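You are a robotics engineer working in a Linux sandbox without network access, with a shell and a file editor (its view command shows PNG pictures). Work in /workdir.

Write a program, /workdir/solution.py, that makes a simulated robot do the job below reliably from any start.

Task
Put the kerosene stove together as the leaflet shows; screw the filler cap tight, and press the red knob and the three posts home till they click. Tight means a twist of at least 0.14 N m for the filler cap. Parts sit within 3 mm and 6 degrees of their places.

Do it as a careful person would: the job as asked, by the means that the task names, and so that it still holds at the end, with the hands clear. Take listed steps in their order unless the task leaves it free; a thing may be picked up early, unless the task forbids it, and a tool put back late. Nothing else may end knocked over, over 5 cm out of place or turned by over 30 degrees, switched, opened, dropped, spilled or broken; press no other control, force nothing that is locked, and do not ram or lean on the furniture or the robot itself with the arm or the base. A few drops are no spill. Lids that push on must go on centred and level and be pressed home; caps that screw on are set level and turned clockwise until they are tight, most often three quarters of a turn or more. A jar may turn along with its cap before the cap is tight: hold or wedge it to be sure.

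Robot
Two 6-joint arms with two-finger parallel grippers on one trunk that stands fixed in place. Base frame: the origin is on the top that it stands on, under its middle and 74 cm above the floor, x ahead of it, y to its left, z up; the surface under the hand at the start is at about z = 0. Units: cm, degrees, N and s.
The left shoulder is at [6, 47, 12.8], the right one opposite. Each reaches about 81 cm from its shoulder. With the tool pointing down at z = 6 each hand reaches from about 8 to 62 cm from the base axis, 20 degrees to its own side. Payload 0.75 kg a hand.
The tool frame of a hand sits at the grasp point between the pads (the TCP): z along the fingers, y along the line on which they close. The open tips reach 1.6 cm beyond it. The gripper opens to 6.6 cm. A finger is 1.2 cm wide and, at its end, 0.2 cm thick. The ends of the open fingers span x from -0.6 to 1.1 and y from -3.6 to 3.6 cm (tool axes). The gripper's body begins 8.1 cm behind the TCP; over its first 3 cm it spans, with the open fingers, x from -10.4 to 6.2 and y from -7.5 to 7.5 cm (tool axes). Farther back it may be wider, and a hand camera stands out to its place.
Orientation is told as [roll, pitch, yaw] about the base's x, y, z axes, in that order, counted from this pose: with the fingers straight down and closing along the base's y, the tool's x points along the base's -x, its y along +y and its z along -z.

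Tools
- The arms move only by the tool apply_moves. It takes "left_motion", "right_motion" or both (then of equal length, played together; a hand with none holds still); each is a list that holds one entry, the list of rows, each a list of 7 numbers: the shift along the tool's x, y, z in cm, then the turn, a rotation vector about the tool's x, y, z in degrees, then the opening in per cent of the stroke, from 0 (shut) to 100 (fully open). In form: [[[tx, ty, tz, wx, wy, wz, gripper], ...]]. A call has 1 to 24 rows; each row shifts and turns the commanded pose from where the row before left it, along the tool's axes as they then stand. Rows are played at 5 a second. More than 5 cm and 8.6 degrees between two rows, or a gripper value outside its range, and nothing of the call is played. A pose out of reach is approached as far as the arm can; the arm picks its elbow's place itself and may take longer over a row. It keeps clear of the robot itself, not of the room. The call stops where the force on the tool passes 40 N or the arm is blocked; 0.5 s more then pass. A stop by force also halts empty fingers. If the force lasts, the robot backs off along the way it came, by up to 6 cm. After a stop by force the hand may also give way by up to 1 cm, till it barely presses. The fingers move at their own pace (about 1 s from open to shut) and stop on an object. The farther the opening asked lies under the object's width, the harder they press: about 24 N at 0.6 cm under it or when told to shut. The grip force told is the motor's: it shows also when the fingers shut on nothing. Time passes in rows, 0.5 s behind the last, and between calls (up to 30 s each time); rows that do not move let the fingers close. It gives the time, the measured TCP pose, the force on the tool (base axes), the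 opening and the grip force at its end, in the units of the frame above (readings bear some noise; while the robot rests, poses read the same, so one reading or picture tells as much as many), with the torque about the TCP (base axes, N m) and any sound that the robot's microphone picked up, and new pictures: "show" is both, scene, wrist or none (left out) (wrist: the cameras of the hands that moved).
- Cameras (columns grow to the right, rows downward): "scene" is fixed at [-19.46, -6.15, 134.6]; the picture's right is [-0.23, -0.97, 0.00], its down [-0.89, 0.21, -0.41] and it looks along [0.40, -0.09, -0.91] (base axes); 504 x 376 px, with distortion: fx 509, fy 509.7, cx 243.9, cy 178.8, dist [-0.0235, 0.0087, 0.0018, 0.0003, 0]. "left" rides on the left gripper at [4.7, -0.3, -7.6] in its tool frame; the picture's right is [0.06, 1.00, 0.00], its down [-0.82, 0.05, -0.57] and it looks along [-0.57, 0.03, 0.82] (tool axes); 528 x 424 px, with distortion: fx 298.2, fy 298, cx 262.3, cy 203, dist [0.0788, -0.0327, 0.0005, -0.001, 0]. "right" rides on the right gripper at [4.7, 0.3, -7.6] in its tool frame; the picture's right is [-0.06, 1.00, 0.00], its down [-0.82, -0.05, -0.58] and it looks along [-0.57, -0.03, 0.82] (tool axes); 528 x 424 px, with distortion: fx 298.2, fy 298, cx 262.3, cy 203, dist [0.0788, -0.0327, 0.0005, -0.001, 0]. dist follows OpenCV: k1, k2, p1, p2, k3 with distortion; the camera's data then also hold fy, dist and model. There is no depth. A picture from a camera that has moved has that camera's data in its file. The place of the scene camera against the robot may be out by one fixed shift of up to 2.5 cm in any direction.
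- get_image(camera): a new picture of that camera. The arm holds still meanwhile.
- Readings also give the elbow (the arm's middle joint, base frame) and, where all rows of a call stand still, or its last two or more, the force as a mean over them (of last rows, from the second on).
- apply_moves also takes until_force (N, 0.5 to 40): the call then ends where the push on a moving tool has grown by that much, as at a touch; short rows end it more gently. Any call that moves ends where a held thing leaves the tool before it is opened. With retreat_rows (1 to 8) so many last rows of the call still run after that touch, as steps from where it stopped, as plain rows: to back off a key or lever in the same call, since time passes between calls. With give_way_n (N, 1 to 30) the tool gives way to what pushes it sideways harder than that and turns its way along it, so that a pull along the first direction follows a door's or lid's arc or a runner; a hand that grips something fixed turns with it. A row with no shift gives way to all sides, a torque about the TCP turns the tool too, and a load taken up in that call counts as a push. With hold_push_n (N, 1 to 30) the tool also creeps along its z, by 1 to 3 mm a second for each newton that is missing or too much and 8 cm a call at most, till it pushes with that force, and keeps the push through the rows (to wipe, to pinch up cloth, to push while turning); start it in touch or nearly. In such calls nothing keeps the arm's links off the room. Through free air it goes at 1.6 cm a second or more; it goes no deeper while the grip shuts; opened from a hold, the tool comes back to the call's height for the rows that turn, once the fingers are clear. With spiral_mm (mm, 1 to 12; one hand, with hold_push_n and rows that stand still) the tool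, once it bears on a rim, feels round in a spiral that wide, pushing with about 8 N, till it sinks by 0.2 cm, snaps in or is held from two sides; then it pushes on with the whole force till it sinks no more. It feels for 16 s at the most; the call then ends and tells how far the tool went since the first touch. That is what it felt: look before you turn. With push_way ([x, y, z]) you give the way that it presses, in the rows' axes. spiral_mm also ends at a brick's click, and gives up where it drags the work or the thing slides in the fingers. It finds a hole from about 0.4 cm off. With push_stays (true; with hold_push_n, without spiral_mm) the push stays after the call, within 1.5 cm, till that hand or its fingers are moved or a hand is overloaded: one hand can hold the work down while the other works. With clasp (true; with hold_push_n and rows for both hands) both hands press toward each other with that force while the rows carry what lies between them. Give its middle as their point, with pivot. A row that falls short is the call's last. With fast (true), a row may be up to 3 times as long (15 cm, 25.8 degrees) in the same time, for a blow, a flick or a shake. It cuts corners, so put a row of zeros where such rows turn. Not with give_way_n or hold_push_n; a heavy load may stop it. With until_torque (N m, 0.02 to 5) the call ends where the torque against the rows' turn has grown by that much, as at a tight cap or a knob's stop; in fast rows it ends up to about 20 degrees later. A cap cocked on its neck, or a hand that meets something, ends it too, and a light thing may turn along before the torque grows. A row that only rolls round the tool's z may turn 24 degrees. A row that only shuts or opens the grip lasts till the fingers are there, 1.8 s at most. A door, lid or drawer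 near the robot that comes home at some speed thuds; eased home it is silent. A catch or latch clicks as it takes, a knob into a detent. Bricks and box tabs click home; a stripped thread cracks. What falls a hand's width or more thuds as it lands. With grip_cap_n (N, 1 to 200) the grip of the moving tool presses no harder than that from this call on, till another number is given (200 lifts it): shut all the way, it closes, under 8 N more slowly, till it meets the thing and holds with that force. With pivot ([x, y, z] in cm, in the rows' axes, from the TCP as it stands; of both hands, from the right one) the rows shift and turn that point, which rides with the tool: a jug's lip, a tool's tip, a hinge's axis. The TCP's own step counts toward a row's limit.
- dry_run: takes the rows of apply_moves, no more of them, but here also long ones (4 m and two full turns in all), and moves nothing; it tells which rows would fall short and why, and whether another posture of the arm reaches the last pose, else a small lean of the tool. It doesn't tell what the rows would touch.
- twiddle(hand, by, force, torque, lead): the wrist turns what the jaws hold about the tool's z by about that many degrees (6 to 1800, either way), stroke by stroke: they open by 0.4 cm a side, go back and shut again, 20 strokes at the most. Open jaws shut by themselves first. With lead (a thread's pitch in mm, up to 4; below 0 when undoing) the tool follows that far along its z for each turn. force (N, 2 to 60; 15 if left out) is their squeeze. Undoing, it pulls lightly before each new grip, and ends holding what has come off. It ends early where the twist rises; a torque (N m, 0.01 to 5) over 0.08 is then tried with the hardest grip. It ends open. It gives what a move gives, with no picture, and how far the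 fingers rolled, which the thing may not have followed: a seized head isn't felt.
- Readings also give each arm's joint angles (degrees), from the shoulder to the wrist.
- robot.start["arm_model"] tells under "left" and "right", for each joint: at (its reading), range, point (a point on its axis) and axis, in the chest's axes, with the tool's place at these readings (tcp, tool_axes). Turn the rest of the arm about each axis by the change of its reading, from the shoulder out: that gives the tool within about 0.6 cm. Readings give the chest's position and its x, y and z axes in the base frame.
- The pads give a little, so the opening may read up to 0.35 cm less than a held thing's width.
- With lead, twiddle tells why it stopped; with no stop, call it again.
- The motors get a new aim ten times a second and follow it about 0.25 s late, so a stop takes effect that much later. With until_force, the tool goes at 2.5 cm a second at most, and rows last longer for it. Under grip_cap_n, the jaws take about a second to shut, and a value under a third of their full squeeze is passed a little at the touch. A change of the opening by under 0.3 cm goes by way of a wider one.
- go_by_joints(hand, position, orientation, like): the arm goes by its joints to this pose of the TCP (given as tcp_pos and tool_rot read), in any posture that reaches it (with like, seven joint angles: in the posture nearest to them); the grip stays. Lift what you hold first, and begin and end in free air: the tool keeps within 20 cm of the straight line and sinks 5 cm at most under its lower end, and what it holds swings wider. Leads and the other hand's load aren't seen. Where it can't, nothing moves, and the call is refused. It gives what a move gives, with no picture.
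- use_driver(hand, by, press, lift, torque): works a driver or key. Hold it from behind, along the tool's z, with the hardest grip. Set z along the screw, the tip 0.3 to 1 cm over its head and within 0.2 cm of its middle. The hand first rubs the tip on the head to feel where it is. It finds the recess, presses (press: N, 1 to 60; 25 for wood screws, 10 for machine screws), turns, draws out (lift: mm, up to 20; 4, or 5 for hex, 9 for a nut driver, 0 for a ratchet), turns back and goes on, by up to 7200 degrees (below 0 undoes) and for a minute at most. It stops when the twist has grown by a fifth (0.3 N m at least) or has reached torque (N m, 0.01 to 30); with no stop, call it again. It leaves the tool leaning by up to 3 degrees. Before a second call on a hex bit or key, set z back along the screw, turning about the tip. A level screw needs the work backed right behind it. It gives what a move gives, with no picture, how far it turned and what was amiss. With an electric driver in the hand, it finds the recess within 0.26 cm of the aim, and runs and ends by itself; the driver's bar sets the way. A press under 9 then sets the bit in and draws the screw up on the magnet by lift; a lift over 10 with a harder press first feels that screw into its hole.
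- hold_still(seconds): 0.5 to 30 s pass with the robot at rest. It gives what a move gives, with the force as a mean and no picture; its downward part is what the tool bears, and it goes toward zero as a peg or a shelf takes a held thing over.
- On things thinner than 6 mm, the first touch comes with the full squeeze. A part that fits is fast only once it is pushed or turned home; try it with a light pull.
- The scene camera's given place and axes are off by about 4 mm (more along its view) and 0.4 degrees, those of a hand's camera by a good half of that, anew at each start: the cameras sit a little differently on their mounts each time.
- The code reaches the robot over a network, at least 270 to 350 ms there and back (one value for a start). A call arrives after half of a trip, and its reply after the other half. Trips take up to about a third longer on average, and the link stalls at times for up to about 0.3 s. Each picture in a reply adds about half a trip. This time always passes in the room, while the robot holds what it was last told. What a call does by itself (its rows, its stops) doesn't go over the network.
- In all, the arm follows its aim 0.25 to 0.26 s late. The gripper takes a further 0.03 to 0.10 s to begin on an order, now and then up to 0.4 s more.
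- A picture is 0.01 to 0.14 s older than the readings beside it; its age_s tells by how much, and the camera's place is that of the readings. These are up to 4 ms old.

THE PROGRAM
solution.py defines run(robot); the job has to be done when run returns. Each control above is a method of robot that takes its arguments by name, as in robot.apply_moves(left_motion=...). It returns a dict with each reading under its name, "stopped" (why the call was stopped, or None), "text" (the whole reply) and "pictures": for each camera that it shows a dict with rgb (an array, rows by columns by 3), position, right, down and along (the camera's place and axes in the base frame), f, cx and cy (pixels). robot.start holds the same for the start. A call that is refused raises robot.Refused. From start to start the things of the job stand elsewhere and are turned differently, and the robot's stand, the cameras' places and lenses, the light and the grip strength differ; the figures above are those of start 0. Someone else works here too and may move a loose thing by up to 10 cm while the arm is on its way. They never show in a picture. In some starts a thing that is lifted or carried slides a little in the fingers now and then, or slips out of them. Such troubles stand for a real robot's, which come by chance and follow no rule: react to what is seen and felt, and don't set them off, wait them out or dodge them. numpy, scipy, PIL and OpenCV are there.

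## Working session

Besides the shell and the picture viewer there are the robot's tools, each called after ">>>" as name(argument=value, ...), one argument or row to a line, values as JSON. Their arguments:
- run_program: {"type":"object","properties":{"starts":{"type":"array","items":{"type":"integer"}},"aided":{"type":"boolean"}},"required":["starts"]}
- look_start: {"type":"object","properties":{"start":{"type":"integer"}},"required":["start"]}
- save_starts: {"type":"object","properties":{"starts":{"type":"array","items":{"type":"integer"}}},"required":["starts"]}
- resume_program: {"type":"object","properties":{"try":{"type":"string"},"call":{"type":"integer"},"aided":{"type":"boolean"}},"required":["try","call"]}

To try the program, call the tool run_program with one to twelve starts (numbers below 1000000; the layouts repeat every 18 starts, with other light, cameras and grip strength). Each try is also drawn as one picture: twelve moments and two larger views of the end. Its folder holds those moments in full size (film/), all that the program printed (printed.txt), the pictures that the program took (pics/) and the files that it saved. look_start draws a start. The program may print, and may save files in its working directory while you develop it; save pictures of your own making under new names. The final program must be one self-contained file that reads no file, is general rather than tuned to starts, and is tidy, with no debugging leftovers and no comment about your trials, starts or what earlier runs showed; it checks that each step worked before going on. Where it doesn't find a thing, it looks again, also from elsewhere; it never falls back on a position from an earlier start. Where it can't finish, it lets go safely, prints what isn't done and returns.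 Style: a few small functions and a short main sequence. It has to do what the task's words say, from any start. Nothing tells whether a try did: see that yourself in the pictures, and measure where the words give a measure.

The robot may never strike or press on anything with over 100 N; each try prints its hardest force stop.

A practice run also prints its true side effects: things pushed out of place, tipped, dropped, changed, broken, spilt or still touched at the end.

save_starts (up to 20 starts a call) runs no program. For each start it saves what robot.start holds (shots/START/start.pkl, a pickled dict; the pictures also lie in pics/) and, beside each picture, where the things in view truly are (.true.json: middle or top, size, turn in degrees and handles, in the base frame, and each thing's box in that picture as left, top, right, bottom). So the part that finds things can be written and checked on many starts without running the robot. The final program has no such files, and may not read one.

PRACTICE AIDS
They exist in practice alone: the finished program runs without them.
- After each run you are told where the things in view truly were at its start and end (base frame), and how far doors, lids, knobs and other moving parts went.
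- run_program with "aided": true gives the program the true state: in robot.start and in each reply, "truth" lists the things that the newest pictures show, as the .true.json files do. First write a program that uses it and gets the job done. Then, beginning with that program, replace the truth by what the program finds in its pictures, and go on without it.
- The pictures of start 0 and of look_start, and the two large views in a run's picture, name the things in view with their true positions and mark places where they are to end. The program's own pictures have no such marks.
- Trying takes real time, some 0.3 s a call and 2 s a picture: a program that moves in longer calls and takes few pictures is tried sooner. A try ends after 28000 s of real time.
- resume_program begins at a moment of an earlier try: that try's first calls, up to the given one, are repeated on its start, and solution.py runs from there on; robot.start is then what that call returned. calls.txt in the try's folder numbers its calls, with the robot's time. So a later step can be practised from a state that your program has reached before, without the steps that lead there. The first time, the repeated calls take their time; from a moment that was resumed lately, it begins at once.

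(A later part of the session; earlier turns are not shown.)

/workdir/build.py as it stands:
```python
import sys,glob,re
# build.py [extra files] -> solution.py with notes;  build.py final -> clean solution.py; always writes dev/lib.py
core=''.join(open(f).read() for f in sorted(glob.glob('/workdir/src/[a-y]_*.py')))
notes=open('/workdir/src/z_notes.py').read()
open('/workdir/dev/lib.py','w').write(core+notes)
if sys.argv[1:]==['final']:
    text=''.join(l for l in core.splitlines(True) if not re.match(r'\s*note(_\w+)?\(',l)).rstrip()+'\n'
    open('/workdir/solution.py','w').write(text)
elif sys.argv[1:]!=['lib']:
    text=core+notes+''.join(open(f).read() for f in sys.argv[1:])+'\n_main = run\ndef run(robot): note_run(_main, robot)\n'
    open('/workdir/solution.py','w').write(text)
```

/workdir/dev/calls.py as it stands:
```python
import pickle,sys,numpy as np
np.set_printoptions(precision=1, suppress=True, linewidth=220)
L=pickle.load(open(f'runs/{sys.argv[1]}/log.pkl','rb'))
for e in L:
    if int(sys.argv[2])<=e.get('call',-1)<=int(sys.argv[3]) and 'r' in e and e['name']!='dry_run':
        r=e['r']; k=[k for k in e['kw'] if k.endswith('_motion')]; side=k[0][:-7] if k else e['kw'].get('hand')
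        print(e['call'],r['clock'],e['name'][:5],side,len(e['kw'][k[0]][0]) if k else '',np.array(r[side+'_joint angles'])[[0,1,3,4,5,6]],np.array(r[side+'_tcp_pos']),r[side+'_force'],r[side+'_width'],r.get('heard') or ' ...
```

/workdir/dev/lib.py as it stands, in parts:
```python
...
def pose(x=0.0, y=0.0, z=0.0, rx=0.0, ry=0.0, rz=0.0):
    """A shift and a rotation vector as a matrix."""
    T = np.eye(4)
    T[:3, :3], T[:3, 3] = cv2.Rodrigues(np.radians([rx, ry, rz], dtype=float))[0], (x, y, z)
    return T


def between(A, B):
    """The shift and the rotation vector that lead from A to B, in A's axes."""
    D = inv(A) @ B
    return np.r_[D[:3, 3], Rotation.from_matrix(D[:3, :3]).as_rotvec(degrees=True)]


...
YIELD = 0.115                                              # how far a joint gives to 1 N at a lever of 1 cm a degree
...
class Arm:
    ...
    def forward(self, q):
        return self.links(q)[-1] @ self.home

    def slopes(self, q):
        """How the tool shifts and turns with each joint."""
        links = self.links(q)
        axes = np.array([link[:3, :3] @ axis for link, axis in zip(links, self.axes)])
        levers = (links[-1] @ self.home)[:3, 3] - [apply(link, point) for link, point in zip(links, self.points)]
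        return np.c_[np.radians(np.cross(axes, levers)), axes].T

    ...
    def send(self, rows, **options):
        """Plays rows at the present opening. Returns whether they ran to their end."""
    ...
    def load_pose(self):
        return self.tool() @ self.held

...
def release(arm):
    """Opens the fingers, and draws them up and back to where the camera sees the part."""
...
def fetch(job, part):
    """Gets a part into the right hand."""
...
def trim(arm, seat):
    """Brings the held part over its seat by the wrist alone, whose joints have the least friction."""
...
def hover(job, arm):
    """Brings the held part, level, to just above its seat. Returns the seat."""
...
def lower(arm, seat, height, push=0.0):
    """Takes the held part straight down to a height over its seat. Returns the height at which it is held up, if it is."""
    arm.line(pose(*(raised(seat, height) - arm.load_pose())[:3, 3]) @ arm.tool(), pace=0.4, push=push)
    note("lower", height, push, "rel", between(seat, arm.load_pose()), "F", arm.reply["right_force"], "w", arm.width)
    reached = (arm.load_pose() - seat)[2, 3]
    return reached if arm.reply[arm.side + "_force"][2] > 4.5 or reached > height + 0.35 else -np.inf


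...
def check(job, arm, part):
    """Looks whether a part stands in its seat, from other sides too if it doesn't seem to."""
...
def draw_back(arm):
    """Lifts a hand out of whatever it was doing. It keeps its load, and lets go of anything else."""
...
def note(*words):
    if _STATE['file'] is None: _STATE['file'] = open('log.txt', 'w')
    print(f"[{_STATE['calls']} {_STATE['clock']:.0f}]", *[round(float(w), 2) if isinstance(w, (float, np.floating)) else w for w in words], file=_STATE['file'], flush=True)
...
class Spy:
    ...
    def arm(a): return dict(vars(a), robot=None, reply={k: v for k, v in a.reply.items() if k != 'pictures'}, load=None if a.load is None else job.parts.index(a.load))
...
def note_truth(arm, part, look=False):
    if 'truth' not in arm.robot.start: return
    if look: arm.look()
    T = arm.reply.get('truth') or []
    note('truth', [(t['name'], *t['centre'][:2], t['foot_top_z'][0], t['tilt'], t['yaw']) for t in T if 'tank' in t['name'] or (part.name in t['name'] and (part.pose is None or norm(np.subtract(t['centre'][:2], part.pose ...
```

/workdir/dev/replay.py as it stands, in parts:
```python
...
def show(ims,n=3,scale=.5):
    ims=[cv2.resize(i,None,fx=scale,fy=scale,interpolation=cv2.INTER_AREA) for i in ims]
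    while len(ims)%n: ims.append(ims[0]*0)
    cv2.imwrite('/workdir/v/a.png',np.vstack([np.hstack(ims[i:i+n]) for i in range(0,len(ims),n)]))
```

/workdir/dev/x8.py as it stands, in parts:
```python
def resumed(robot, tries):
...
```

```bash
cd /workdir; sec(){ awk -F'[][ ]' -v a=$2 -v b=$3 '$2>=a && $2<=b' runs/030_start$1/log.txt | grep -vE "view [0-9]+ |\] survey|    fit|   play" | cut -c1-${4:-210}; }; echo 114; sec 114 416 432; python3 dev/calls.py 030_start114 420 428; echo 113; sec 113 392 425;  python3 dev/calls.py 030_start113 397 414; sec 113 625 645; echo 106; sec 106 482 492; python3 dev/calls.py 030_start106 487 492
```

```text
114
[417 810] stove 0.6 976 [-0.03 -0.    0.04  0.    0.   -0.12]
[417 810]    burner shield 0.5 351 [ 0.04  0.04 -0.01 -0.13 -0.1 ]
[417 810]    tank [ 32.62 -27.63   0.06] 0.11 0.17
[417 810] check 0.52 345 [-0.05 -0.    0.11 -0.55  0.2  -0.  ]
[417 810] CHECKPOINT 417 wide sleeve
[417 810] grasp wide sleeve cost 6.16 lean 8.0 heading -15.0 [ 36.64 -66.73   0.  ]
[420 823] found 0.67 237 [ 0.06  0.04  0.13 -0.1  -0.05 -0.01]
[422 829] at grip [0.05 0.06 0.01 0.1  0.26 0.06]
[423 831] closed 0.13 26.8 off [0.05 0.06 0.11 0.1  0.16 0.07]
[426 837]   >> apply_moves heard: thud | stopped in row 16 (right hand): the held thing left the tool; the commanded pose is now the measured one
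[426 837] TROUBLE the wide sleeve has left the fingers
[428 842]   >> apply_moves heard: thud
[428 842] grasp wide sleeve cost 6.15 lean 8.0 heading -15.01 [ 36.72 -66.71   0.13]
[432 854] found 0.12 174 [-2.94 -0.21 -0.01 -0.   -0.    0.  ]
[432 854] TROUBLE the wide sleeve is not where it was
420 823.1 apply right 1 [-26.3  -3.4 112.8   0.3  62.2 -12.6] [ 37.8 -62.6  13.4] [-1.2, 2.4, -0.7] 6.6  
421 826.4 apply right 3 [-26.3  -0.8 115.5  -0.2  57.6 -12.5] [ 37.8 -62.8  10.6] [0.6, 0.7, 1.8] 2.07  
422 828.6 apply right 5 [-26.3   2.3 118.4   0.1  51.6 -12.8] [ 38.  -62.8   7.4] [-0.1, -0.1, 2.8] 2.07  
423 830.6 apply right 5 [-26.4   2.3 118.6   0.1  51.3 -12.8] [ 38.  -62.8   7.3] [1.4, 0.7, 3.8] 0.13  
424 832.7 apply right 6 [-26.3  -0.9 114.7  -0.1  58.9 -12.4] [ 37.8 -62.7  11. ] [-0.6, 0.1, -3.4] 0.13  
426 837.4 apply right 23 [ 21.2 -18.4 103.8  -2.5  74.6   5.4] [ 37.  -35.9  26.8] [0.7, 0.7, 1.2] 0.0 thud stopped in row 16 (right hand): the held thing left the tool; the commanded pose is now th
427 839.4 apply right 6 [ 21.2 -18.7 104.   -2.7  74.2   5.4] [ 37.  -35.9  26.9] [2.5, 0.5, 1.4] 0.59  
428 841.5 apply right 6 [ 21.2 -19.1 104.1  -2.8  73.8   5.4] [ 37.  -36.   27.1] [2.3, 0.4, 1.6] 6.6 thud 
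113
[394 792] stove 0.54 932 [-0.07 -0.08  0.01  0.01  0.03 -0.05]
[394 792]    burner shield 0.48 357 [ 0.08  0.2  -0.03 -0.13 -0.03]
[394 792]    tank [ 31.81 -19.59   0.04] 1.38 0.14
[394 792] check 0.5 330 [ 0.02 -0.    0.11 -0.95  0.66  0.  ]
[394 792] CHECKPOINT 394 wide sleeve
[394 792] grasp wide sleeve cost 5.38 lean 8.0 heading 0.0 [ 39.53 -58.81   0.  ]
[397 804] found 0.66 263 [ 0.06 -0.12 -0.12 -0.03  0.04  0.01]
[399 810] at grip [ 0.07 -0.01  0.04  0.02  0.28 -0.05]
[400 812] closed 0.09 33.2 off [ 0.01  0.09  0.06 -0.15  0.16  0.14]
[401 814]   >> apply_moves stopped in row 6 (right hand): the held thing left the tool; the commanded pose is now the measured one
[401 814] TROUBLE the wide sleeve has left the fingers
[404 821] grasp wide sleeve cost 5.39 lean 8.0 heading 0.01 [ 39.59 -58.92  -0.12]
[408 830] found 0.68 263 [-0.08 -0.41  0.01 -0.03 -0.01 -0.  ]
[410 835] at grip [-0.1  -0.03 -0.01 -0.13  0.03 -0.05]
[411 838] closed 0.09 32.8 off [-0.07 -0.02  0.02 -0.04  0.04 -0.15]
[412 840] TROUBLE the wide sleeve has left the fingers
[415 846] grasp wide sleeve cost 5.78 lean 0.0 heading 0.0 [ 39.51 -59.33  -0.11]
[418 854] found 0.73 289 [ 0.08 -0.68  0.01 -0.02  0.03 -0.  ]
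[420 860] at grip [-0.01 -0.04  0.06  0.31 -0.07 -0.22]
[421 862] closed 0.09 32.4 off [ 0.02 -0.04  0.1   0.31 -0.07 -0.22]
[425 871] load 0.78 123 [ 0.01 -0.03  0.03 -0.11 -0.14 -0.15] kept 0.78 slid 0.78
[425 871] stove 0.53 622 [ 0.1  -0.01  0.04  0.02  0.01  0.14]
397 804.4 apply right 1 [-13.5  -5.4 115.2   5.8  61.7 -14.4] [ 39.8 -53.3  13.4] [0.6, 0.5, 1.1] 6.55  
398 807.7 apply right 3 [-13.6  -2.6 118.3   6.   56.  -15.2] [ 40.  -53.5  10.4] [1.2, -0.6, 1.8] 2.09  
399 810.0 apply right 5 [-13.4   0.7 120.8   6.1  50.5 -14.9] [ 40.1 -53.5   7.3] [0.5, 0.1, 0.7] 2.09  
400 812.0 apply right 5 [-13.4   0.7 120.9   6.4  50.3 -14.9] [ 40.2 -53.4   7.3] [1.3, -0.1, 4.5] 0.09  
401 814.5 apply right 6 [-13.4  -2.9 116.6   5.8  58.4 -14.4] [ 40.1 -53.4  11.3] [-1.3, -0.6, -0.6] 0.0  stopped in row 6 (right hand): the held thing left the tool; the commanded pose is now the
402 816.6 apply right 6 [-13.4  -3.1 116.6   6.   58.2 -14.4] [ 40.2 -53.4  11.4] [0.7, -0.5, -1.8] 0.6  
403 818.6 apply right 6 [-13.4  -6.  110.8   5.6  65.9 -13.6] [ 40.5 -53.4  16. ] [-1.1, 1.1, -2.3] 0.6  
404 820.7 apply right 6 [-13.4  -6.2 110.7   5.6  65.5 -13.6] [ 40.7 -53.5  16.2] [2.3, -0.8, -0.1] 6.58  
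405 827.0 go_by right  [-13.4  -6.3 110.6   5.4  65.4 -13.6] [ 40.7 -53.5  16.2] [-1.6, 0.5, -0.6] 6.58  
407 828.9 apply right 3 [-13.4  -5.2 115.3   5.6  61.5 -14. ] [ 39.8 -53.3  13.2] [0.5, 0.2, 1.7] 6.58  
408 829.9 apply right 1 [-13.4  -5.2 115.3   5.6  61.5 -14. ] [ 39.8 -53.3  13.2] [0.4, 0.0, 1.0] 6.58  
409 833.0 apply right 3 [-14.3  -2.5 118.1   6.2  56.2 -15.7] [ 40.  -53.8  10.4] [0.4, 0.6, 1.6] 2.14  
410 835.3 apply right 5 [-14.3   0.7 120.7   6.5  50.4 -16. ] [ 40.2 -53.9   7.4] [0.2, -0.1, 1.6] 2.14  
411 837.7 apply right 5 [-14.3   0.7 120.7   6.4  50.3 -16. ] [ 40.2 -53.9   7.4] [0.5, -1.3, 5.5] 0.09  
412 839.6 apply right 5 [-14.3  -2.7 116.4   5.9  58.1 -15.2] [ 40.2 -53.9  11.3] [0.1, -0.5, -3.0] 0.0  
413 841.6 apply right 6 [-14.2  -2.7 116.3   5.9  58.2 -15.2] [ 40.3 -53.9  11.4] [0.1, -0.4, -0.1] 0.6  
414 843.7 apply right 6 [-14.3  -5.2 111.1   5.5  66.  -14.7] [ 40.2 -53.9  15.3] [0.4, 0.0, -2.2] 0.6  
[627 1263] found 0.65 179 [ 0.05 -0.01 -0.04 -0.03 -0.01  0.2 ]
[629 1269] at grip [-0.01  0.02  0.    0.03 -0.21  0.07]
[630 1271] closed 5.27 33.3 off [-0.02 -0.02  0.02  0.15 -0.21  0.17]
[633 1276]   >> apply_moves stopped in row 8 (right hand): the held thing left the tool; the commanded pose is now the measured one
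[633 1276] TROUBLE the ring has left the fingers
[636 1282] grasp ring cost 0.6 lean 8.0 heading -120.14 [ 42.04 -41.85  -0.04]
[640 1288] found 0.63 175 [-0.28  0.63 -0.01 -0.03 -0.01 -0.42]
[642 1293] at grip [-0.02 -0.03 -0.04 -0.15  0.04  0.19]
[643 1296] closed 5.27 32.6 off [-0.04 -0.04 -0.01 -0.14 -0.06  0.28]
106
[484 1002] adjust [ 0.01 -0.16  0.14  3.24  3.08 -0.94 -0.18 -0.13  0.23  0.19  0.04  1.74] [19.29  5.17] -34.62 rms 0.58
[484 1002] place [44.  2.  0.] 0.48
[484 1002] grasp narrow sleeve cost 0.48 lean 16.0 heading -45.0 [36.91 16.25  0.  ]
[487 1014] found 0.62 190 [-0.13 -0.09  0.05 -0.04 -0.03 -0.  ]
[489 1020] at grip [ 0.12 -0.19  0.07  0.35  0.11  0.27]
[490 1022] closed 4.65 27.8 off [ 0.17 -0.11  0.14  0.25  0.32 -0.02]
[491 1024] TROUBLE the narrow sleeve has left the fingers
[492 1025]   >> apply_moves stopped in row 1 (left hand): the held thing left the tool; the commanded pose is now the measured one
487 1014.3 apply left 1 [ 47.4   4.5 103.5  -3.8  52.7   3.7] [36.2 15.7 14.2] [-1.1, 2.3, -1.2] 6.61  
488 1017.5 apply left 3 [ 47.6   7.2 106.3  -4.4  47.6   4.8] [36.3 15.5 11. ] [0.7, 0.5, 2.1] 6.61  
489 1019.8 apply left 4 [ 47.5  10.3 108.4  -3.6  42.4   3.9] [36.4 15.1  8. ] [0.5, 0.1, 1.7] 6.61  
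490 1022.0 apply left 5 [ 47.4  10.4 108.4  -3.7  42.4   4.2] [36.4 15.2  7.9] [-1.0, 0.6, 3.0] 4.65  
491 1024.3 apply left 6 [ 47.4   7.6 104.2  -3.6  50.    4. ] [36.4 15.3 11.6] [0.5, -0.3, -2.6] 3.33  
492 1025.4 apply right 6 [  0.   -2.8  82.1   0.2 100.2   0.5] [ 40.1 -46.9  28.7] [-0.1, -0.4, -0.4] 6.61  stopped in row 1 (left hand): the held thing left the tool; the commanded pose is now the 
```

View /workdir/runs/030_start114/film.png

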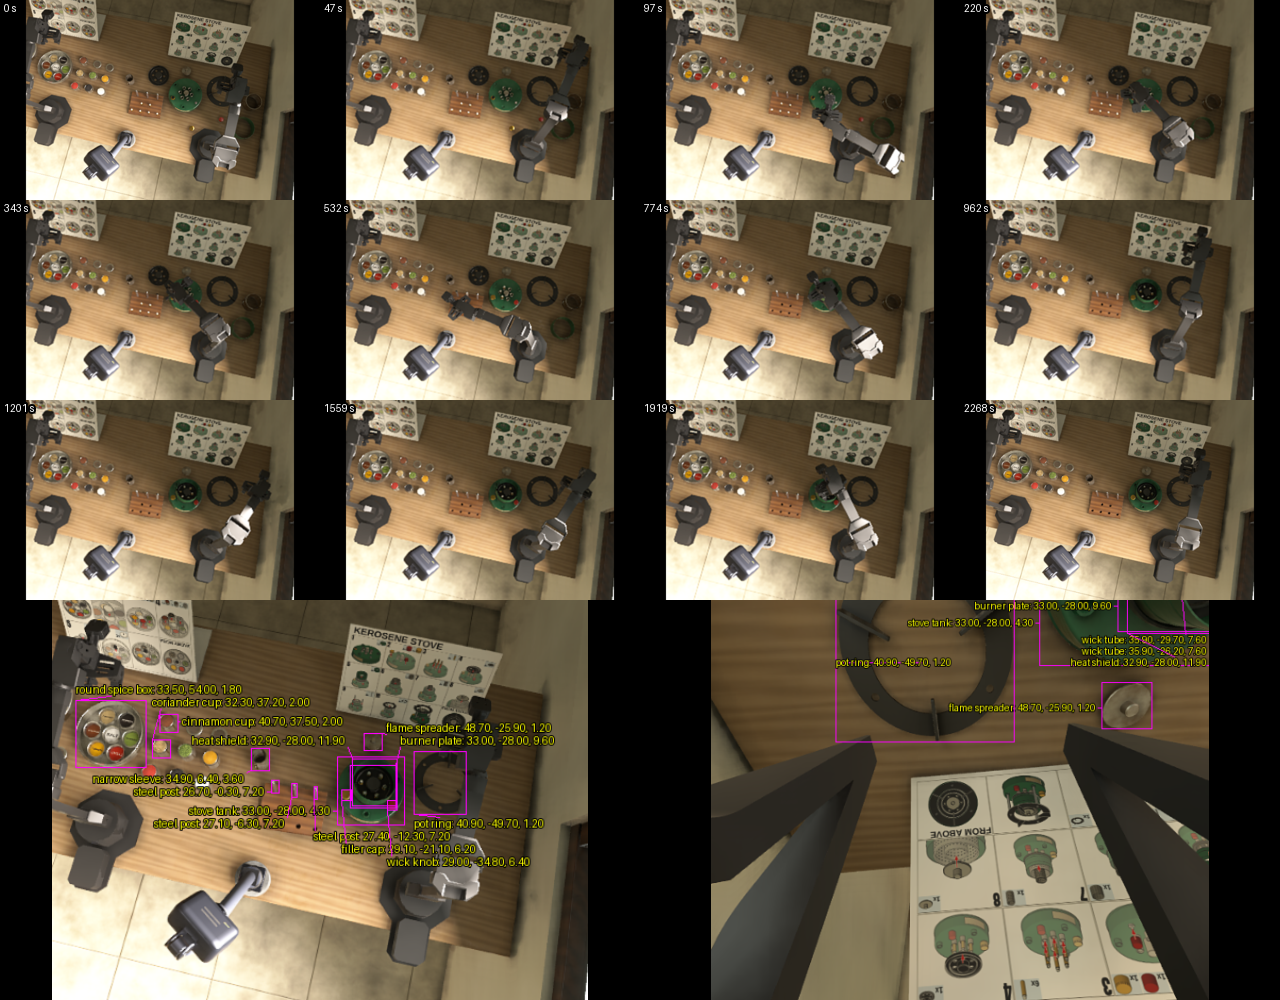

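```bash
cd /workdir && cat dev/ins.py; python3 dev/ins.py '030_start104' post x | cut -c1-230; sec(){ awk -F'[][ ]' -v a=$2 -v b=$3 '$2>=a && $2<=b' runs/030_start$1/log.txt | grep -vE "view [0-9]+ survey|\] survey|    fit|   play" | cut -c1-${4:-180}; }; sec 104 490 503;  sec 104 560 600
```

```text
import re,sys,glob
# ins.py runglob partname: one line for each insertion attempt
for f in sorted(glob.glob(f'/workdir/runs/{sys.argv[1]}/log.txt')):
    name=None; loads=[]; trim=None; out=[]
    for l in open(f):
        l=l.rstrip()
        m=re.search(r'\] grasp (.*) cost (\S+) lean (\S+)',l)
        if m: name,lean=m[1],m[3]; loads=[]
        if name!=sys.argv[2]: continue
        m=re.search(r'\] load (\S+) \d+ \[(.*?)\]',l)
        if m: v=[float(x) for x in m[2].split()]; loads.append(f'{v[0]:.2f},{v[2]:.2f},{v[4]:.1f}')
        m=re.search(r'\] trim \[(.*?)\]',l)
        if m: trim=[float(x) for x in m[1].split()][:2]
        m=re.search(r'\[(\d+) .*\] lower (\S+) (\S+) rel \[(.*?)\] F \[(.*?)\]',l)
        if m:
            v=[float(x) for x in m[4].split()]
            if loads: print(f'\n{f.split("/")[-2][4:]} c{m[1]} L{lean} {"loads "+" ".join(loads) if len(sys.argv)<4 else ""} trim {trim}',end=''); loads=[]
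            print(f' | {v[0]:.2f} {v[1]:.2f} {v[2]:.2f} F{m[5].split(",")[2].strip()}',end='')
        m=re.search(r'\] check (\S+) \d+ \[(.*?)\]',l)
        if m: print(' CHK',m[1],' '.join(m[2].split()[:3]),end='')
        if 'TROUBLE' in l: print(' XX',l.split('TROUBLE')[1][-14:],end='')
print()

start104 c581 L16.0  trim [0.14, 0.13] | 0.21 0.12 1.02 F7.0 XX aught on a rim
start104 c596 L16.0  trim [-0.06, 0.18] | 0.19 0.09 0.96 F5.5 XX aught on a rim
start104 c605 L16.0  trim [-0.02, -0.04] | 0.31 0.08 0.98 F7.8 XX aught on a rim
start104 c620 L16.0  trim [-0.05, -0.05] | 0.13 0.05 0.95 F4.5 | 0.44 0.14 0.93 F10.6 XX as not clicked
start104 c641 L16.0  trim [-0.1, 0.07] | 0.35 0.05 0.97 F5.3 XX aught on a rim
start104 c652 L16.0  trim [0.03, -0.02] | 0.20 0.06 0.95 F6.0 XX aught on a rim
start104 c662 L16.0  trim [0.06, -0.0] | 0.27 0.12 0.95 F7.6 XX aught on a rim XX t where it was XX t where it was
start104 c834 L8.0  trim [0.01, 0.01] | 0.22 0.11 0.88 F5.4 XX aught on a rim
start104 c849 L8.0  trim [0.08, 0.07] | 0.10 0.16 0.96 F5.6 XX aught on a rim
start104 c882 L32.0  trim [-0.01, 0.03] | -0.20 0.17 1.03 F7.1 XX aught on a rim
start104 c892 L32.0  trim [0.02, 0.04] | -0.26 0.09 1.02 F5.6 XX aught on a rim
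start104 c904 L32.0  trim [-0.04, -0.04] | -0.34 0.09 1.10 F5.3 XX aught on a rim
[491 1006] found 0.52 176 [ 0.28  0.39 -0.04  0.01  0.01  0.  ]
[491 1006] view 102 pre spreader 0.52
[493 1012] at grip [ 0.04 -0.1   0.01  0.17  0.02  0.24]
[494 1014] closed 1.47 27.9 off [ 0.02 -0.1   0.03  0.16  0.01  0.14]
[498 1021] load 0.55 107 [ 0.02  0.01 -0.12 -0.02 -0.27 -0.  ] kept 0.55 slid 0.55
[498 1021] stove 0.36 405 [ 0.02  0.05 -0.07 -0.    0.01  0.02]
[498 1021] view 103 spreader 0.36 405
[500 1025] load 0.58 107 [ 0.   -0.   -0.01 -0.05  0.07 -0.  ] kept 0.58 slid 0.58
[500 1025] stove 0.35 402 [-0.05  0.02 -0.06  0.01  0.02  0.13]
[500 1025] view 104 spreader 0.35 402
[502 1029] load 0.64 107 [-0.01  0.   -0.03 -0.08 -0.5   0.  ] kept 0.64 slid 0.64
[502 1029] stove 0.28 405 [ 0.03 -0.   -0.01 -0.    0.01 -0.01]
[502 1029] view 105 spreader 0.28 405
[502 1029] TROUBLE the stove is not where it was
[560 1127] stove 0.47 1138 [ 0.01  0.03 -0.01  0.01  0.04 -0.93]
[560 1127] view 121 spreader 0.47 1138
[560 1127]    burner spreader 0.57 178 [ 0.   -0.24  0.1  -0.16  0.08]
[560 1127]    tank [ 32.55 -17.49  -0.13] -1.13 0.18
[560 1127] check 0.56 178 [-0.12 -0.06 -0.03 -0.39  0.35 -0.  ]
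[560 1127] view 122 check 0.56
[560 1127] CHECKPOINT 560 post
[560 1127] grasp post cost 2.52 lean 16.0 heading 14.14 [33.76 -1.26  0.5 ]
[563 1137] rack 0.5 364 [-0.37  0.24 -0.01 -0.05 -0.04  0.01] far 0.51
[563 1137] found 0.41 122 [-0.29  0.32  0.   -0.11  0.01 -0.  ]
[563 1137] view 123 pre post 0.41
[565 1143] at grip [-0.03 -0.09  0.24  0.1   0.02  0.26]
[566 1145] closed 1.08 28.3 off [-0.02 -0.09  0.36 -0.11 -0.07  0.27]
[570 1152] load 0.55 142 [ 0.03  0.03 -0.19  0.44  6.87  0.06] kept 0.41 slid 0.55
[572 1156] load 0.5 142 [ 0.01  0.   -0.02 -0.12 -0.87  0.02] kept 0.5 slid 0.51
[572 1156] stove 0.36 255 [-0.23  0.38 -0.02 -0.02  0.04  0.01]
[572 1156] view 124 post 0.36 255
[574 1160] load 0.46 142 [-0.01  0.   -0.02  0.04 -0.29  0.01] kept 0.46 slid 0.47
[574 1160] stove 0.34 272 [-0.03  0.06 -0.02 -0.01  0.01 -0.03]
[574 1160] view 125 post 0.34 272
[574 1160] trim [-0.08  0.09 -0.01] tilt [-0.19  0.37] z 1.42
[575 1163] trim [ 0.21  0.19 -0.  ] tilt [-0.23  0.97] z 1.34
[576 1164] trim [-0.07 -0.12 -0.  ] tilt [0.21 0.29] z 1.41
[577 1166] trim [ 0.11  0.16 -0.  ] tilt [-0.22  0.77] z 1.4
[578 1167] trim [ 0.1  -0.09 -0.  ] tilt [0.18 0.69] z 1.41
[579 1168] trim [0.14 0.13 0.  ] tilt [-0.13  0.88] z 1.42
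[581 1171] lower 0.65 0.0 rel [ 0.21  0.12  1.02  0.2   0.29 -0.13] F [-0.2, 0.8, 7.0] w 1.08
[581 1171] TROUBLE the post has caught on a rim
[585 1178] load 0.54 142 [ 0.   -0.   -0.01  0.2  -0.96 -0.01] kept 0.54 slid 0.55
[587 1182] load 0.5 142 [-0.    0.   -0.02 -0.06 -0.4   0.01] kept 0.5 slid 0.51
[587 1182] stove 0.39 242 [ 0.01 -0.02 -0.01 -0.    0.03  0.08]
[587 1182] view 126 post 0.39 242
[589 1187] load 0.45 142 [-0.01 -0.   -0.01  0.04 -0.04 -0.01] kept 0.45 slid 0.46
[589 1187] stove 0.34 245 [ 0.01  0.01 -0.01  0.01  0.    0.02]
[589 1187] view 127 post 0.34 245
[589 1187] trim [-0.16 -0.02 -0.  ] tilt [-0.19  0.18] z 1.42
[590 1190] trim [0.17 0.07 0.  ] tilt [-0.23  0.78] z 1.4
[591 1191] trim [ 0.02  0.1  -0.  ] tilt [-0.3   0.47] z 1.41
[592 1192] trim [ 0.06 -0.07 -0.01] tilt [-0.01  0.49] z 1.43
[593 1194] trim [ 0.04 -0.09 -0.  ] tilt [-0.01  0.39] z 1.44
[594 1195] trim [-0.06  0.18 -0.  ] tilt [-0.49  0.36] z 1.46
[596 1198] lower 0.65 0.0 rel [ 0.19  0.09  0.96 -0.09  0.08  0.06] F [0.9, 0.3, 5.5] w 1.08
[596 1198] TROUBLE the post has caught on a rim
[600 1205] load 0.54 142 [ 0.01 -0.   -0.01  0.04 -0.48 -0.  ] kept 0.54 slid 0.55
```

```bash
cd /workdir && python3 - <<'E'
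import sys; sys.path.insert(0,'dev')
from replay import *
ims=[cv2.imread(f'runs/030_start104/ov/{n:03d}.jpg') for n in (123,124,127,129)]
show(ims,2,.8)
E
```

```text
(no output)
```

View /workdir/v/a.png

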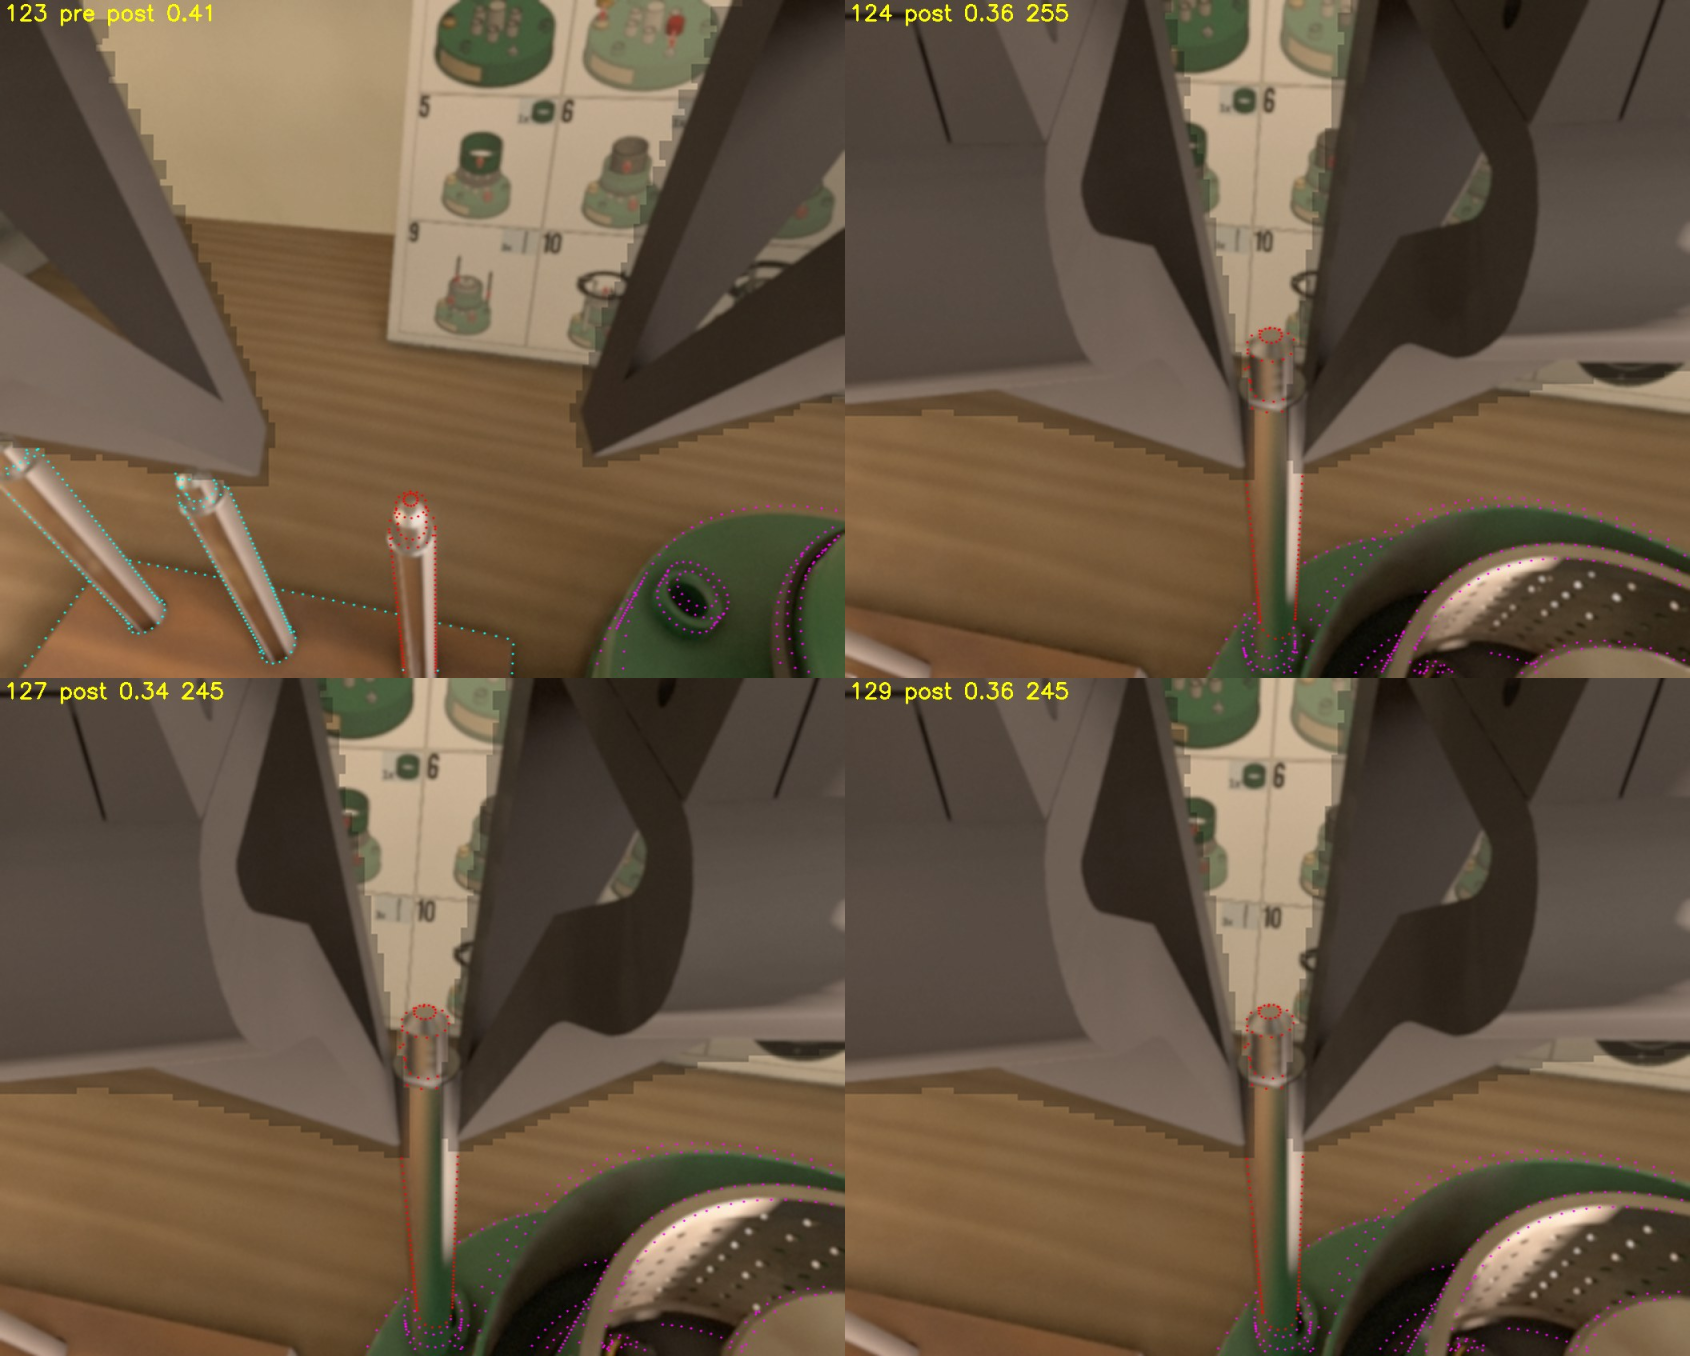

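```bash
cd /workdir && grep -l spiral dev/*.py src_*/*.py 2>/dev/null; grep -h -A3 "spiral" dev/x*.py | head -30; python3 dev/ins.py '030_start1[01][^4]' post x | cut -c1-200; cat dev/x8.py
```

```text
start104 c581 L16.0  trim [0.14, 0.13] | 0.21 0.12 1.02 F7.0 XX aught on a rim
start104 c596 L16.0  trim [-0.06, 0.18] | 0.19 0.09 0.96 F5.5 XX aught on a rim
start104 c605 L16.0  trim [-0.02, -0.04] | 0.31 0.08 0.98 F7.8 XX aught on a rim
start104 c620 L16.0  trim [-0.05, -0.05] | 0.13 0.05 0.95 F4.5 | 0.44 0.14 0.93 F10.6 XX as not clicked
start104 c641 L16.0  trim [-0.1, 0.07] | 0.35 0.05 0.97 F5.3 XX aught on a rim
start104 c652 L16.0  trim [0.03, -0.02] | 0.20 0.06 0.95 F6.0 XX aught on a rim
start104 c662 L16.0  trim [0.06, -0.0] | 0.27 0.12 0.95 F7.6 XX aught on a rim XX t where it was XX t where it was
start104 c834 L8.0  trim [0.01, 0.01] | 0.22 0.11 0.88 F5.4 XX aught on a rim
start104 c849 L8.0  trim [0.08, 0.07] | 0.10 0.16 0.96 F5.6 XX aught on a rim
start104 c882 L32.0  trim [-0.01, 0.03] | -0.20 0.17 1.03 F7.1 XX aught on a rim
start104 c892 L32.0  trim [0.02, 0.04] | -0.26 0.09 1.02 F5.6 XX aught on a rim
start104 c904 L32.0  trim [-0.04, -0.04] | -0.34 0.09 1.10 F5.3 XX aught on a rim

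def resumed(robot, tries):
    import glob
    best = None
    for d in tries:
        for e in pickle.load(open(d + '/log.pkl', 'rb')):
            if 'r' in e and 'right_tcp_pos' in e['r']:
                cost = norm(np.subtract(e['r']['right_tcp_pos'], robot.start['right_tcp_pos'])) + abs(e['r']['clock'] - robot.start['clock']) / 3
                if best is None or cost < best[0]: best = cost, d, e['call']
    cost, d, call = best
    k = max(c for c in (int(os.path.basename(f)[:-4]) for f in glob.glob(d + '/cp/*.pkl')) if c <= call)
    job = restore(robot, f'{d}/cp/{k}.pkl'); note('resumed', d, call, k, cost)
    for arm in (job.right, job.left): arm.read(robot.start); arm.adrift = True
    return job
```

```bash
cd /workdir && python3 dev/ins.py '030_start1[01][0-35-9]' post x | cut -c1-170; grep -c . runs/030_start104/calls.txt; sed -n 576,583p runs/030_start104/calls.txt | cut -c1-200
```

```text
start105 c531 L16.0  trim [-0.01, -0.14] | 0.05 0.00 0.65 F1.1 | -0.18 0.02 -0.07 F9.7 CHK 0.52 -0.03 -0.08 -0.02
start105 c555 L16.0  trim [-0.02, -0.02] | 0.01 0.03 0.66 F0.9 | -0.08 0.02 -0.01 F8.8 CHK 0.7 -0.01 0.04 0.04
start105 c578 L24.0  trim [-0.04, -0.03] | 0.07 0.00 0.69 F1.2 | 0.09 0.05 -0.08 F3.6 CHK 0.67 0. -0. -0.02
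start106 c623 L16.0  trim [-0.03, -0.02] | 0.14 -0.04 0.44 F1.1 | -0.04 -0.06 -0.18 F4.2 CHK 0.48 -0.01 -0.1 0.01
start106 c644 L8.0  trim [0.04, -0.02] | 0.25 -0.13 1.09 F10.2 XX aught on a rim
start106 c653 L8.0  trim [-0.0, -0.03] | 0.31 -0.05 1.03 F8.5 XX aught on a rim
start106 c666 L8.0  trim [0.04, 0.0] | 0.20 -0.03 0.99 F8.1 XX aught on a rim
start106 c681 L8.0  trim [-0.07, 0.03] | 0.23 -0.14 0.93 F7.6 XX aught on a rim
start106 c692 L8.0  trim [-0.04, -0.02] | 0.22 0.03 0.78 F3.1 | 0.08 0.01 -0.16 F2.8 CHK 0.59 -0. 0.02 0.
start106 c712 L24.0  trim [-0.04, -0.04] | 0.11 0.01 0.69 F0.6 | 0.11 0.01 -0.11 F5.0 CHK 0.68 -0.02 -0.02 -0.03
start107 c526 L16.0  trim [-0.05, 0.03] | 0.04 -0.04 0.56 F1.4 | -0.01 -0.00 -0.14 F7.6 CHK 0.48 -0.02 -0.05 0.06
start107 c550 L16.0  trim [-0.05, 0.01] | -0.04 -0.06 0.72 F1.4 | -0.05 -0.06 -0.13 F6.4 CHK 0.66 -0.03 0.05 0.07
start107 c570 L24.0  trim [-0.0, -0.03] | 0.13 0.14 0.91 F5.5 XX aught on a rim
start107 c585 L24.0  trim [0.04, -0.05] | 0.09 0.09 0.89 F1.9 | 0.12 0.07 -0.07 F4.8 CHK 0.63 -0.01 -0.02 0.01
start108 c590 L16.0  trim [0.07, -0.03] | 0.04 0.15 1.04 F3.2 XX aught on a rim
start108 c603 L16.0  trim [0.02, -0.02] | 0.02 -0.00 0.55 F0.5 | 0.04 0.04 0.09 F5.2 CHK 0.5 -0.01 0. 0.01
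start108 c630 L16.0  trim [0.13, 0.08] | -0.00 0.06 0.83 F1.5 | -0.03 0.11 -0.05 F4.3 CHK 0.78 -0. 0.01 0.05
start108 c651 L32.0  trim [-0.02, 0.05] | 0.11 -0.01 0.64 F1.5 | 0.08 -0.06 -0.00 F7.4 CHK 0.62 0.01 -0.04 -0.01
start109 c548 L8.0  trim [-0.09, 0.08] | -0.10 0.02 0.68 F2.0 | -0.09 0.02 0.09 F2.7 CHK 0.63 -0.04 -0.02 0.07
start109 c571 L8.0  trim [-0.04, 0.04] | 0.02 -0.08 0.69 F1.5 | 0.05 -0.09 -0.05 F4.2 CHK 0.67 -0.03 0. 0.07
start109 c592 L8.0  trim [0.04, 0.02] | 0.02 -0.01 0.68 F0.6 | 0.03 -0.03 0.06 F8.4 CHK 0.67 -0.02 -0. 0.06
start110 c588 L8.0  trim [0.0, -0.04] | -0.04 0.04 0.72 F1.2 | -0.01 0.16 0.12 F9.3 CHK 0.68 -0.01 0.02 0.1
start110 c612 L8.0  trim [0.06, -0.02] | -0.01 -0.03 0.87 F5.0 XX aught on a rim
start110 c623 L8.0  trim [0.05, -0.02] | 0.01 0.00 0.89 F4.9 XX aught on a rim
start110 c632 L8.0  trim [-0.01, 0.03] | 0.03 -0.05 0.70 F0.6 | -0.01 -0.00 -0.05 F5.6 CHK 0.68 -0.02 -0.04 0.05
start110 c652 L8.0  trim [0.02, 0.02] | 0.01 0.01 0.65 F1.7 | 0.12 0.00 -0.06 F6.9 CHK 0.65 0.02 0.02 0.01
start111 c547 L16.0  trim [-0.0, 0.07] | 0.04 -0.01 0.76 F1.2 | 0.05 0.05 -0.05 F6.0 CHK 0.49 -0.02 -0.04 0.01
start111 c568 L16.0  trim [-0.02, 0.04] | 0.03 -0.03 0.88 F3.4 | -0.03 -0.06 -0.06 F5.3 CHK 0.68 -0.02 -0.02 0.08
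start111 c594 L24.0  trim [0.04, 0.07] | 0.11 0.12 0.94 F5.6 XX aught on a rim
start111 c608 L24.0  trim [-0.0, 0.05] | 0.10 0.12 0.94 F2.9 | 0.12 0.03 -0.01 F3.6 CHK 0.53 0.01 -0. 0.01
start112 c511 L16.0  trim [0.04, -0.06] | 0.13 -0.10 0.71 F0.6 | 0.06 -0.17 -0.12 F7.7 CHK 0.55 -0.03 -0.12 0.04
start112 c537 L8.0  trim [-0.03, 0.1] | 0.11 -0.35 1.13 F9.3 XX aught on a rim
start112 c546 L8.0  trim [-0.01, -0.04] | 0.52 0.08 1.08 F10.1 XX aught on a rim
start112 c555 L8.0  trim [0.05, 0.0] | 0.46 0.04 1.04 F10.2 XX aught on a rim
start112 c570 L8.0  trim [-0.07, 0.1] | 0.05 -0.00 0.70 F1.3 | 0.04 -0.02 -0.05 F7.8 CHK 0.7 -0.01 0.01 -0.02
start112 c596 L24.0  trim [-0.08, 0.0] | 0.10 -0.02 0.77 F3.8 | 0.05 -0.08 -0.09 F3.4 CHK 0.63 -0.01 0.01 -0.06
start113 c569 L16.0  trim [0.02, 0.04] | 0.05 0.02 0.77 F0.8 | 0.09 0.07 -0.08 F4.6 CHK 0.44 -0.01 -0.02 -0.01
start113 c593 L16.0  trim [-0.03, 0.0] | 0.07 -0.05 0.63 F1.1 | 0.04 0.05 -0.03 F4.8 CHK 0.73 -0.03 -0.01 0.03
start113 c618 L24.0  trim [0.06, 0.0] | 0.03 0.00 0.75 F1.9 | 0.00 0.04 -0.02 F5.8 CHK 0.69 -0. 0.02 0.05
922
576 1164.5 s apply_moves
577 1165.8 s apply_moves
578 1167.0 s apply_moves
579 1168.3 s apply_moves
580 1169.5 s apply_moves
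581 1171.2 s apply_moves
582 1173.2 s apply_moves
583 1174.0 s dry_run
```

```bash
cd /workdir && cat > dev/x11.py <<'E'

def run(robot):
    job = resumed(robot, ['/workdir/runs/030_start104']); arm = job.right
    for part, off in zip(job.parts[13:16], ((0, 0), (0.3, 0), (-0.2, 0.25))):
        fetch(job, part)
        for k in range(3):
            seat = hover(job, arm); aim = seat @ pose(*off); arm.heard = ''
            trim(arm, aim)
            lower(arm, aim, part.depth - 0.3)
            note('BEFORE', between(seat, arm.load_pose()), 'cmd', between(arm.reading, arm.command))
            arm.send(np.zeros((2, 6)), hold_push_n=8, spiral_mm=5, push_way=(-arm.reading[2, :3]).tolist())
            note('AFTER', between(seat, arm.load_pose()), arm.reply['right_force'], arm.heard, '|', arm.reply['text'][-700:])
            note_truth(arm, part, True)
            down = (arm.load_pose() - seat)[2, 3] < 0.6
            arm.command = arm.forward(arm.q - arm.sag - YIELD * np.array(arm.reply['right_force']) @ arm.slopes(arm.q)[:3]); arm.adrift = True
            if down: break
            draw_back(arm)
        else: return
        part.placed = True; release(arm); check(job, arm, part)
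E
python3 build.py dev/x8.py dev/x11.py
```

```text
(no output)
```

>>> resume_program(
  try="030_start104",
  call=560,
  aided=true,
)

```text
start 104: the program ran to its end; ended at 1137 s after 4 calls; force stops 0; side effects: none; picture: runs/031_start104/film.png
truly, at the start (base frame, cm): stove tank middle [33.0, -18.0, 4.3], turned -90.0 degrees; wick tube middle [24.8, 12.5, 3.1], turned 89.0 degrees; wick tube middle [24.7, 7.5, 3.1], turned 89.0 degrees; wick tube middle [24.6, 2.5, 3.1], turned 89.0 degrees; wick tube middle [29.2, 7.4, 3.1], turned 89.0 degrees; wick tube middle [29.1, 2.4, 3.1], turned 89.0 degrees; burner plate middle [46.6, 0.7, 1.0], turned -98.0 degrees; narrow sleeve middle [41.8, 12.9, 3.6], turned 56.0 degrees; wide sleeve middle [47.1, -58.2, 3.6], turned 91.0 degrees; heat shield middle [21.8, -55.3, 3.0], turned 109.0 degrees; flame spreader middle [48.7, -22.4, 1.2], turned 93.0 degrees; pot ring middle [39.5, -40.0, 1.2], turned -90.0 degrees; steel post middle [34.3, 10.8, 7.2], turned 89.0 degrees; steel post middle [34.2, 4.8, 7.2], turned 89.0 degrees; steel post middle [34.1, -1.2, 7.2], turned 89.0 degrees; filler cap middle [20.5, -34.1, 0.9], turned 73.0 degrees
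truly, at the end (base frame, cm): stove tank middle [33.1, -17.9, 4.3], turned -91.0 degrees; burner plate middle [33.2, -18.0, 9.6], turned -151.0 degrees; wide sleeve middle [33.2, -18.1, 12.5], turned 0.0 degrees; heat shield middle [33.3, -18.0, 11.9], turned -145.0 degrees; flame spreader middle [33.1, -18.0, 16.6], turned 112.0 degrees; pot ring middle [39.5, -40.0, 1.2], turned -90.0 degrees; steel post middle [34.2, 10.5, 7.2], turned 90.0 degrees; steel post middle [34.1, 4.5, 7.2], turned 90.0 degrees; steel post middle [34.1, -1.5, 7.2], turned 90.0 degrees; drilled holder middle [29.4, 4.6, 1.1], turned -90.0 degrees; cinnamon cup middle [40.7, 47.5, 2.0], turned 90.0 degrees; coriander cup middle [32.3, 47.2, 2.0], turned 90.0 degrees; cardamom cup middle [32.7, 39.2, 2.0], turned 90.0 degrees; cup lid middle [41.0, 39.3, 0.6], turned 90.0 degrees; chilli cup middle [24.0, 48.0, 2.0], turned 90.0 degrees; pepper cup middle [24.5, 39.5, 2.0], turned 90.0 degrees
Traceback (most recent call last):
  File "solution.py", line 1563, in note_run
    try: main(Spy(robot))
         ~~~~^^^^^^^^^^^^
  File "solution.py", line 1609, in run
    fetch(job, part)
    ~~~~~^^^^^^^^^^^
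  File "solution.py", line 1227, in fetch
    if not grasp(job, job.right, part, options):
           ~~~~~^^^^^^^^^^^^^^^^^^^^^^^^^^^^^^^
  File "solution.py", line 1100, in grasp
    sight(job, arm, part)
    ~~~~~^^^^^^^^^^^^^^^^
  File "solution.py", line 1079, in sight
    raise Trouble(f"the {part.name} is not where it was")
<run_path>.Trouble: the post is not where it was
```

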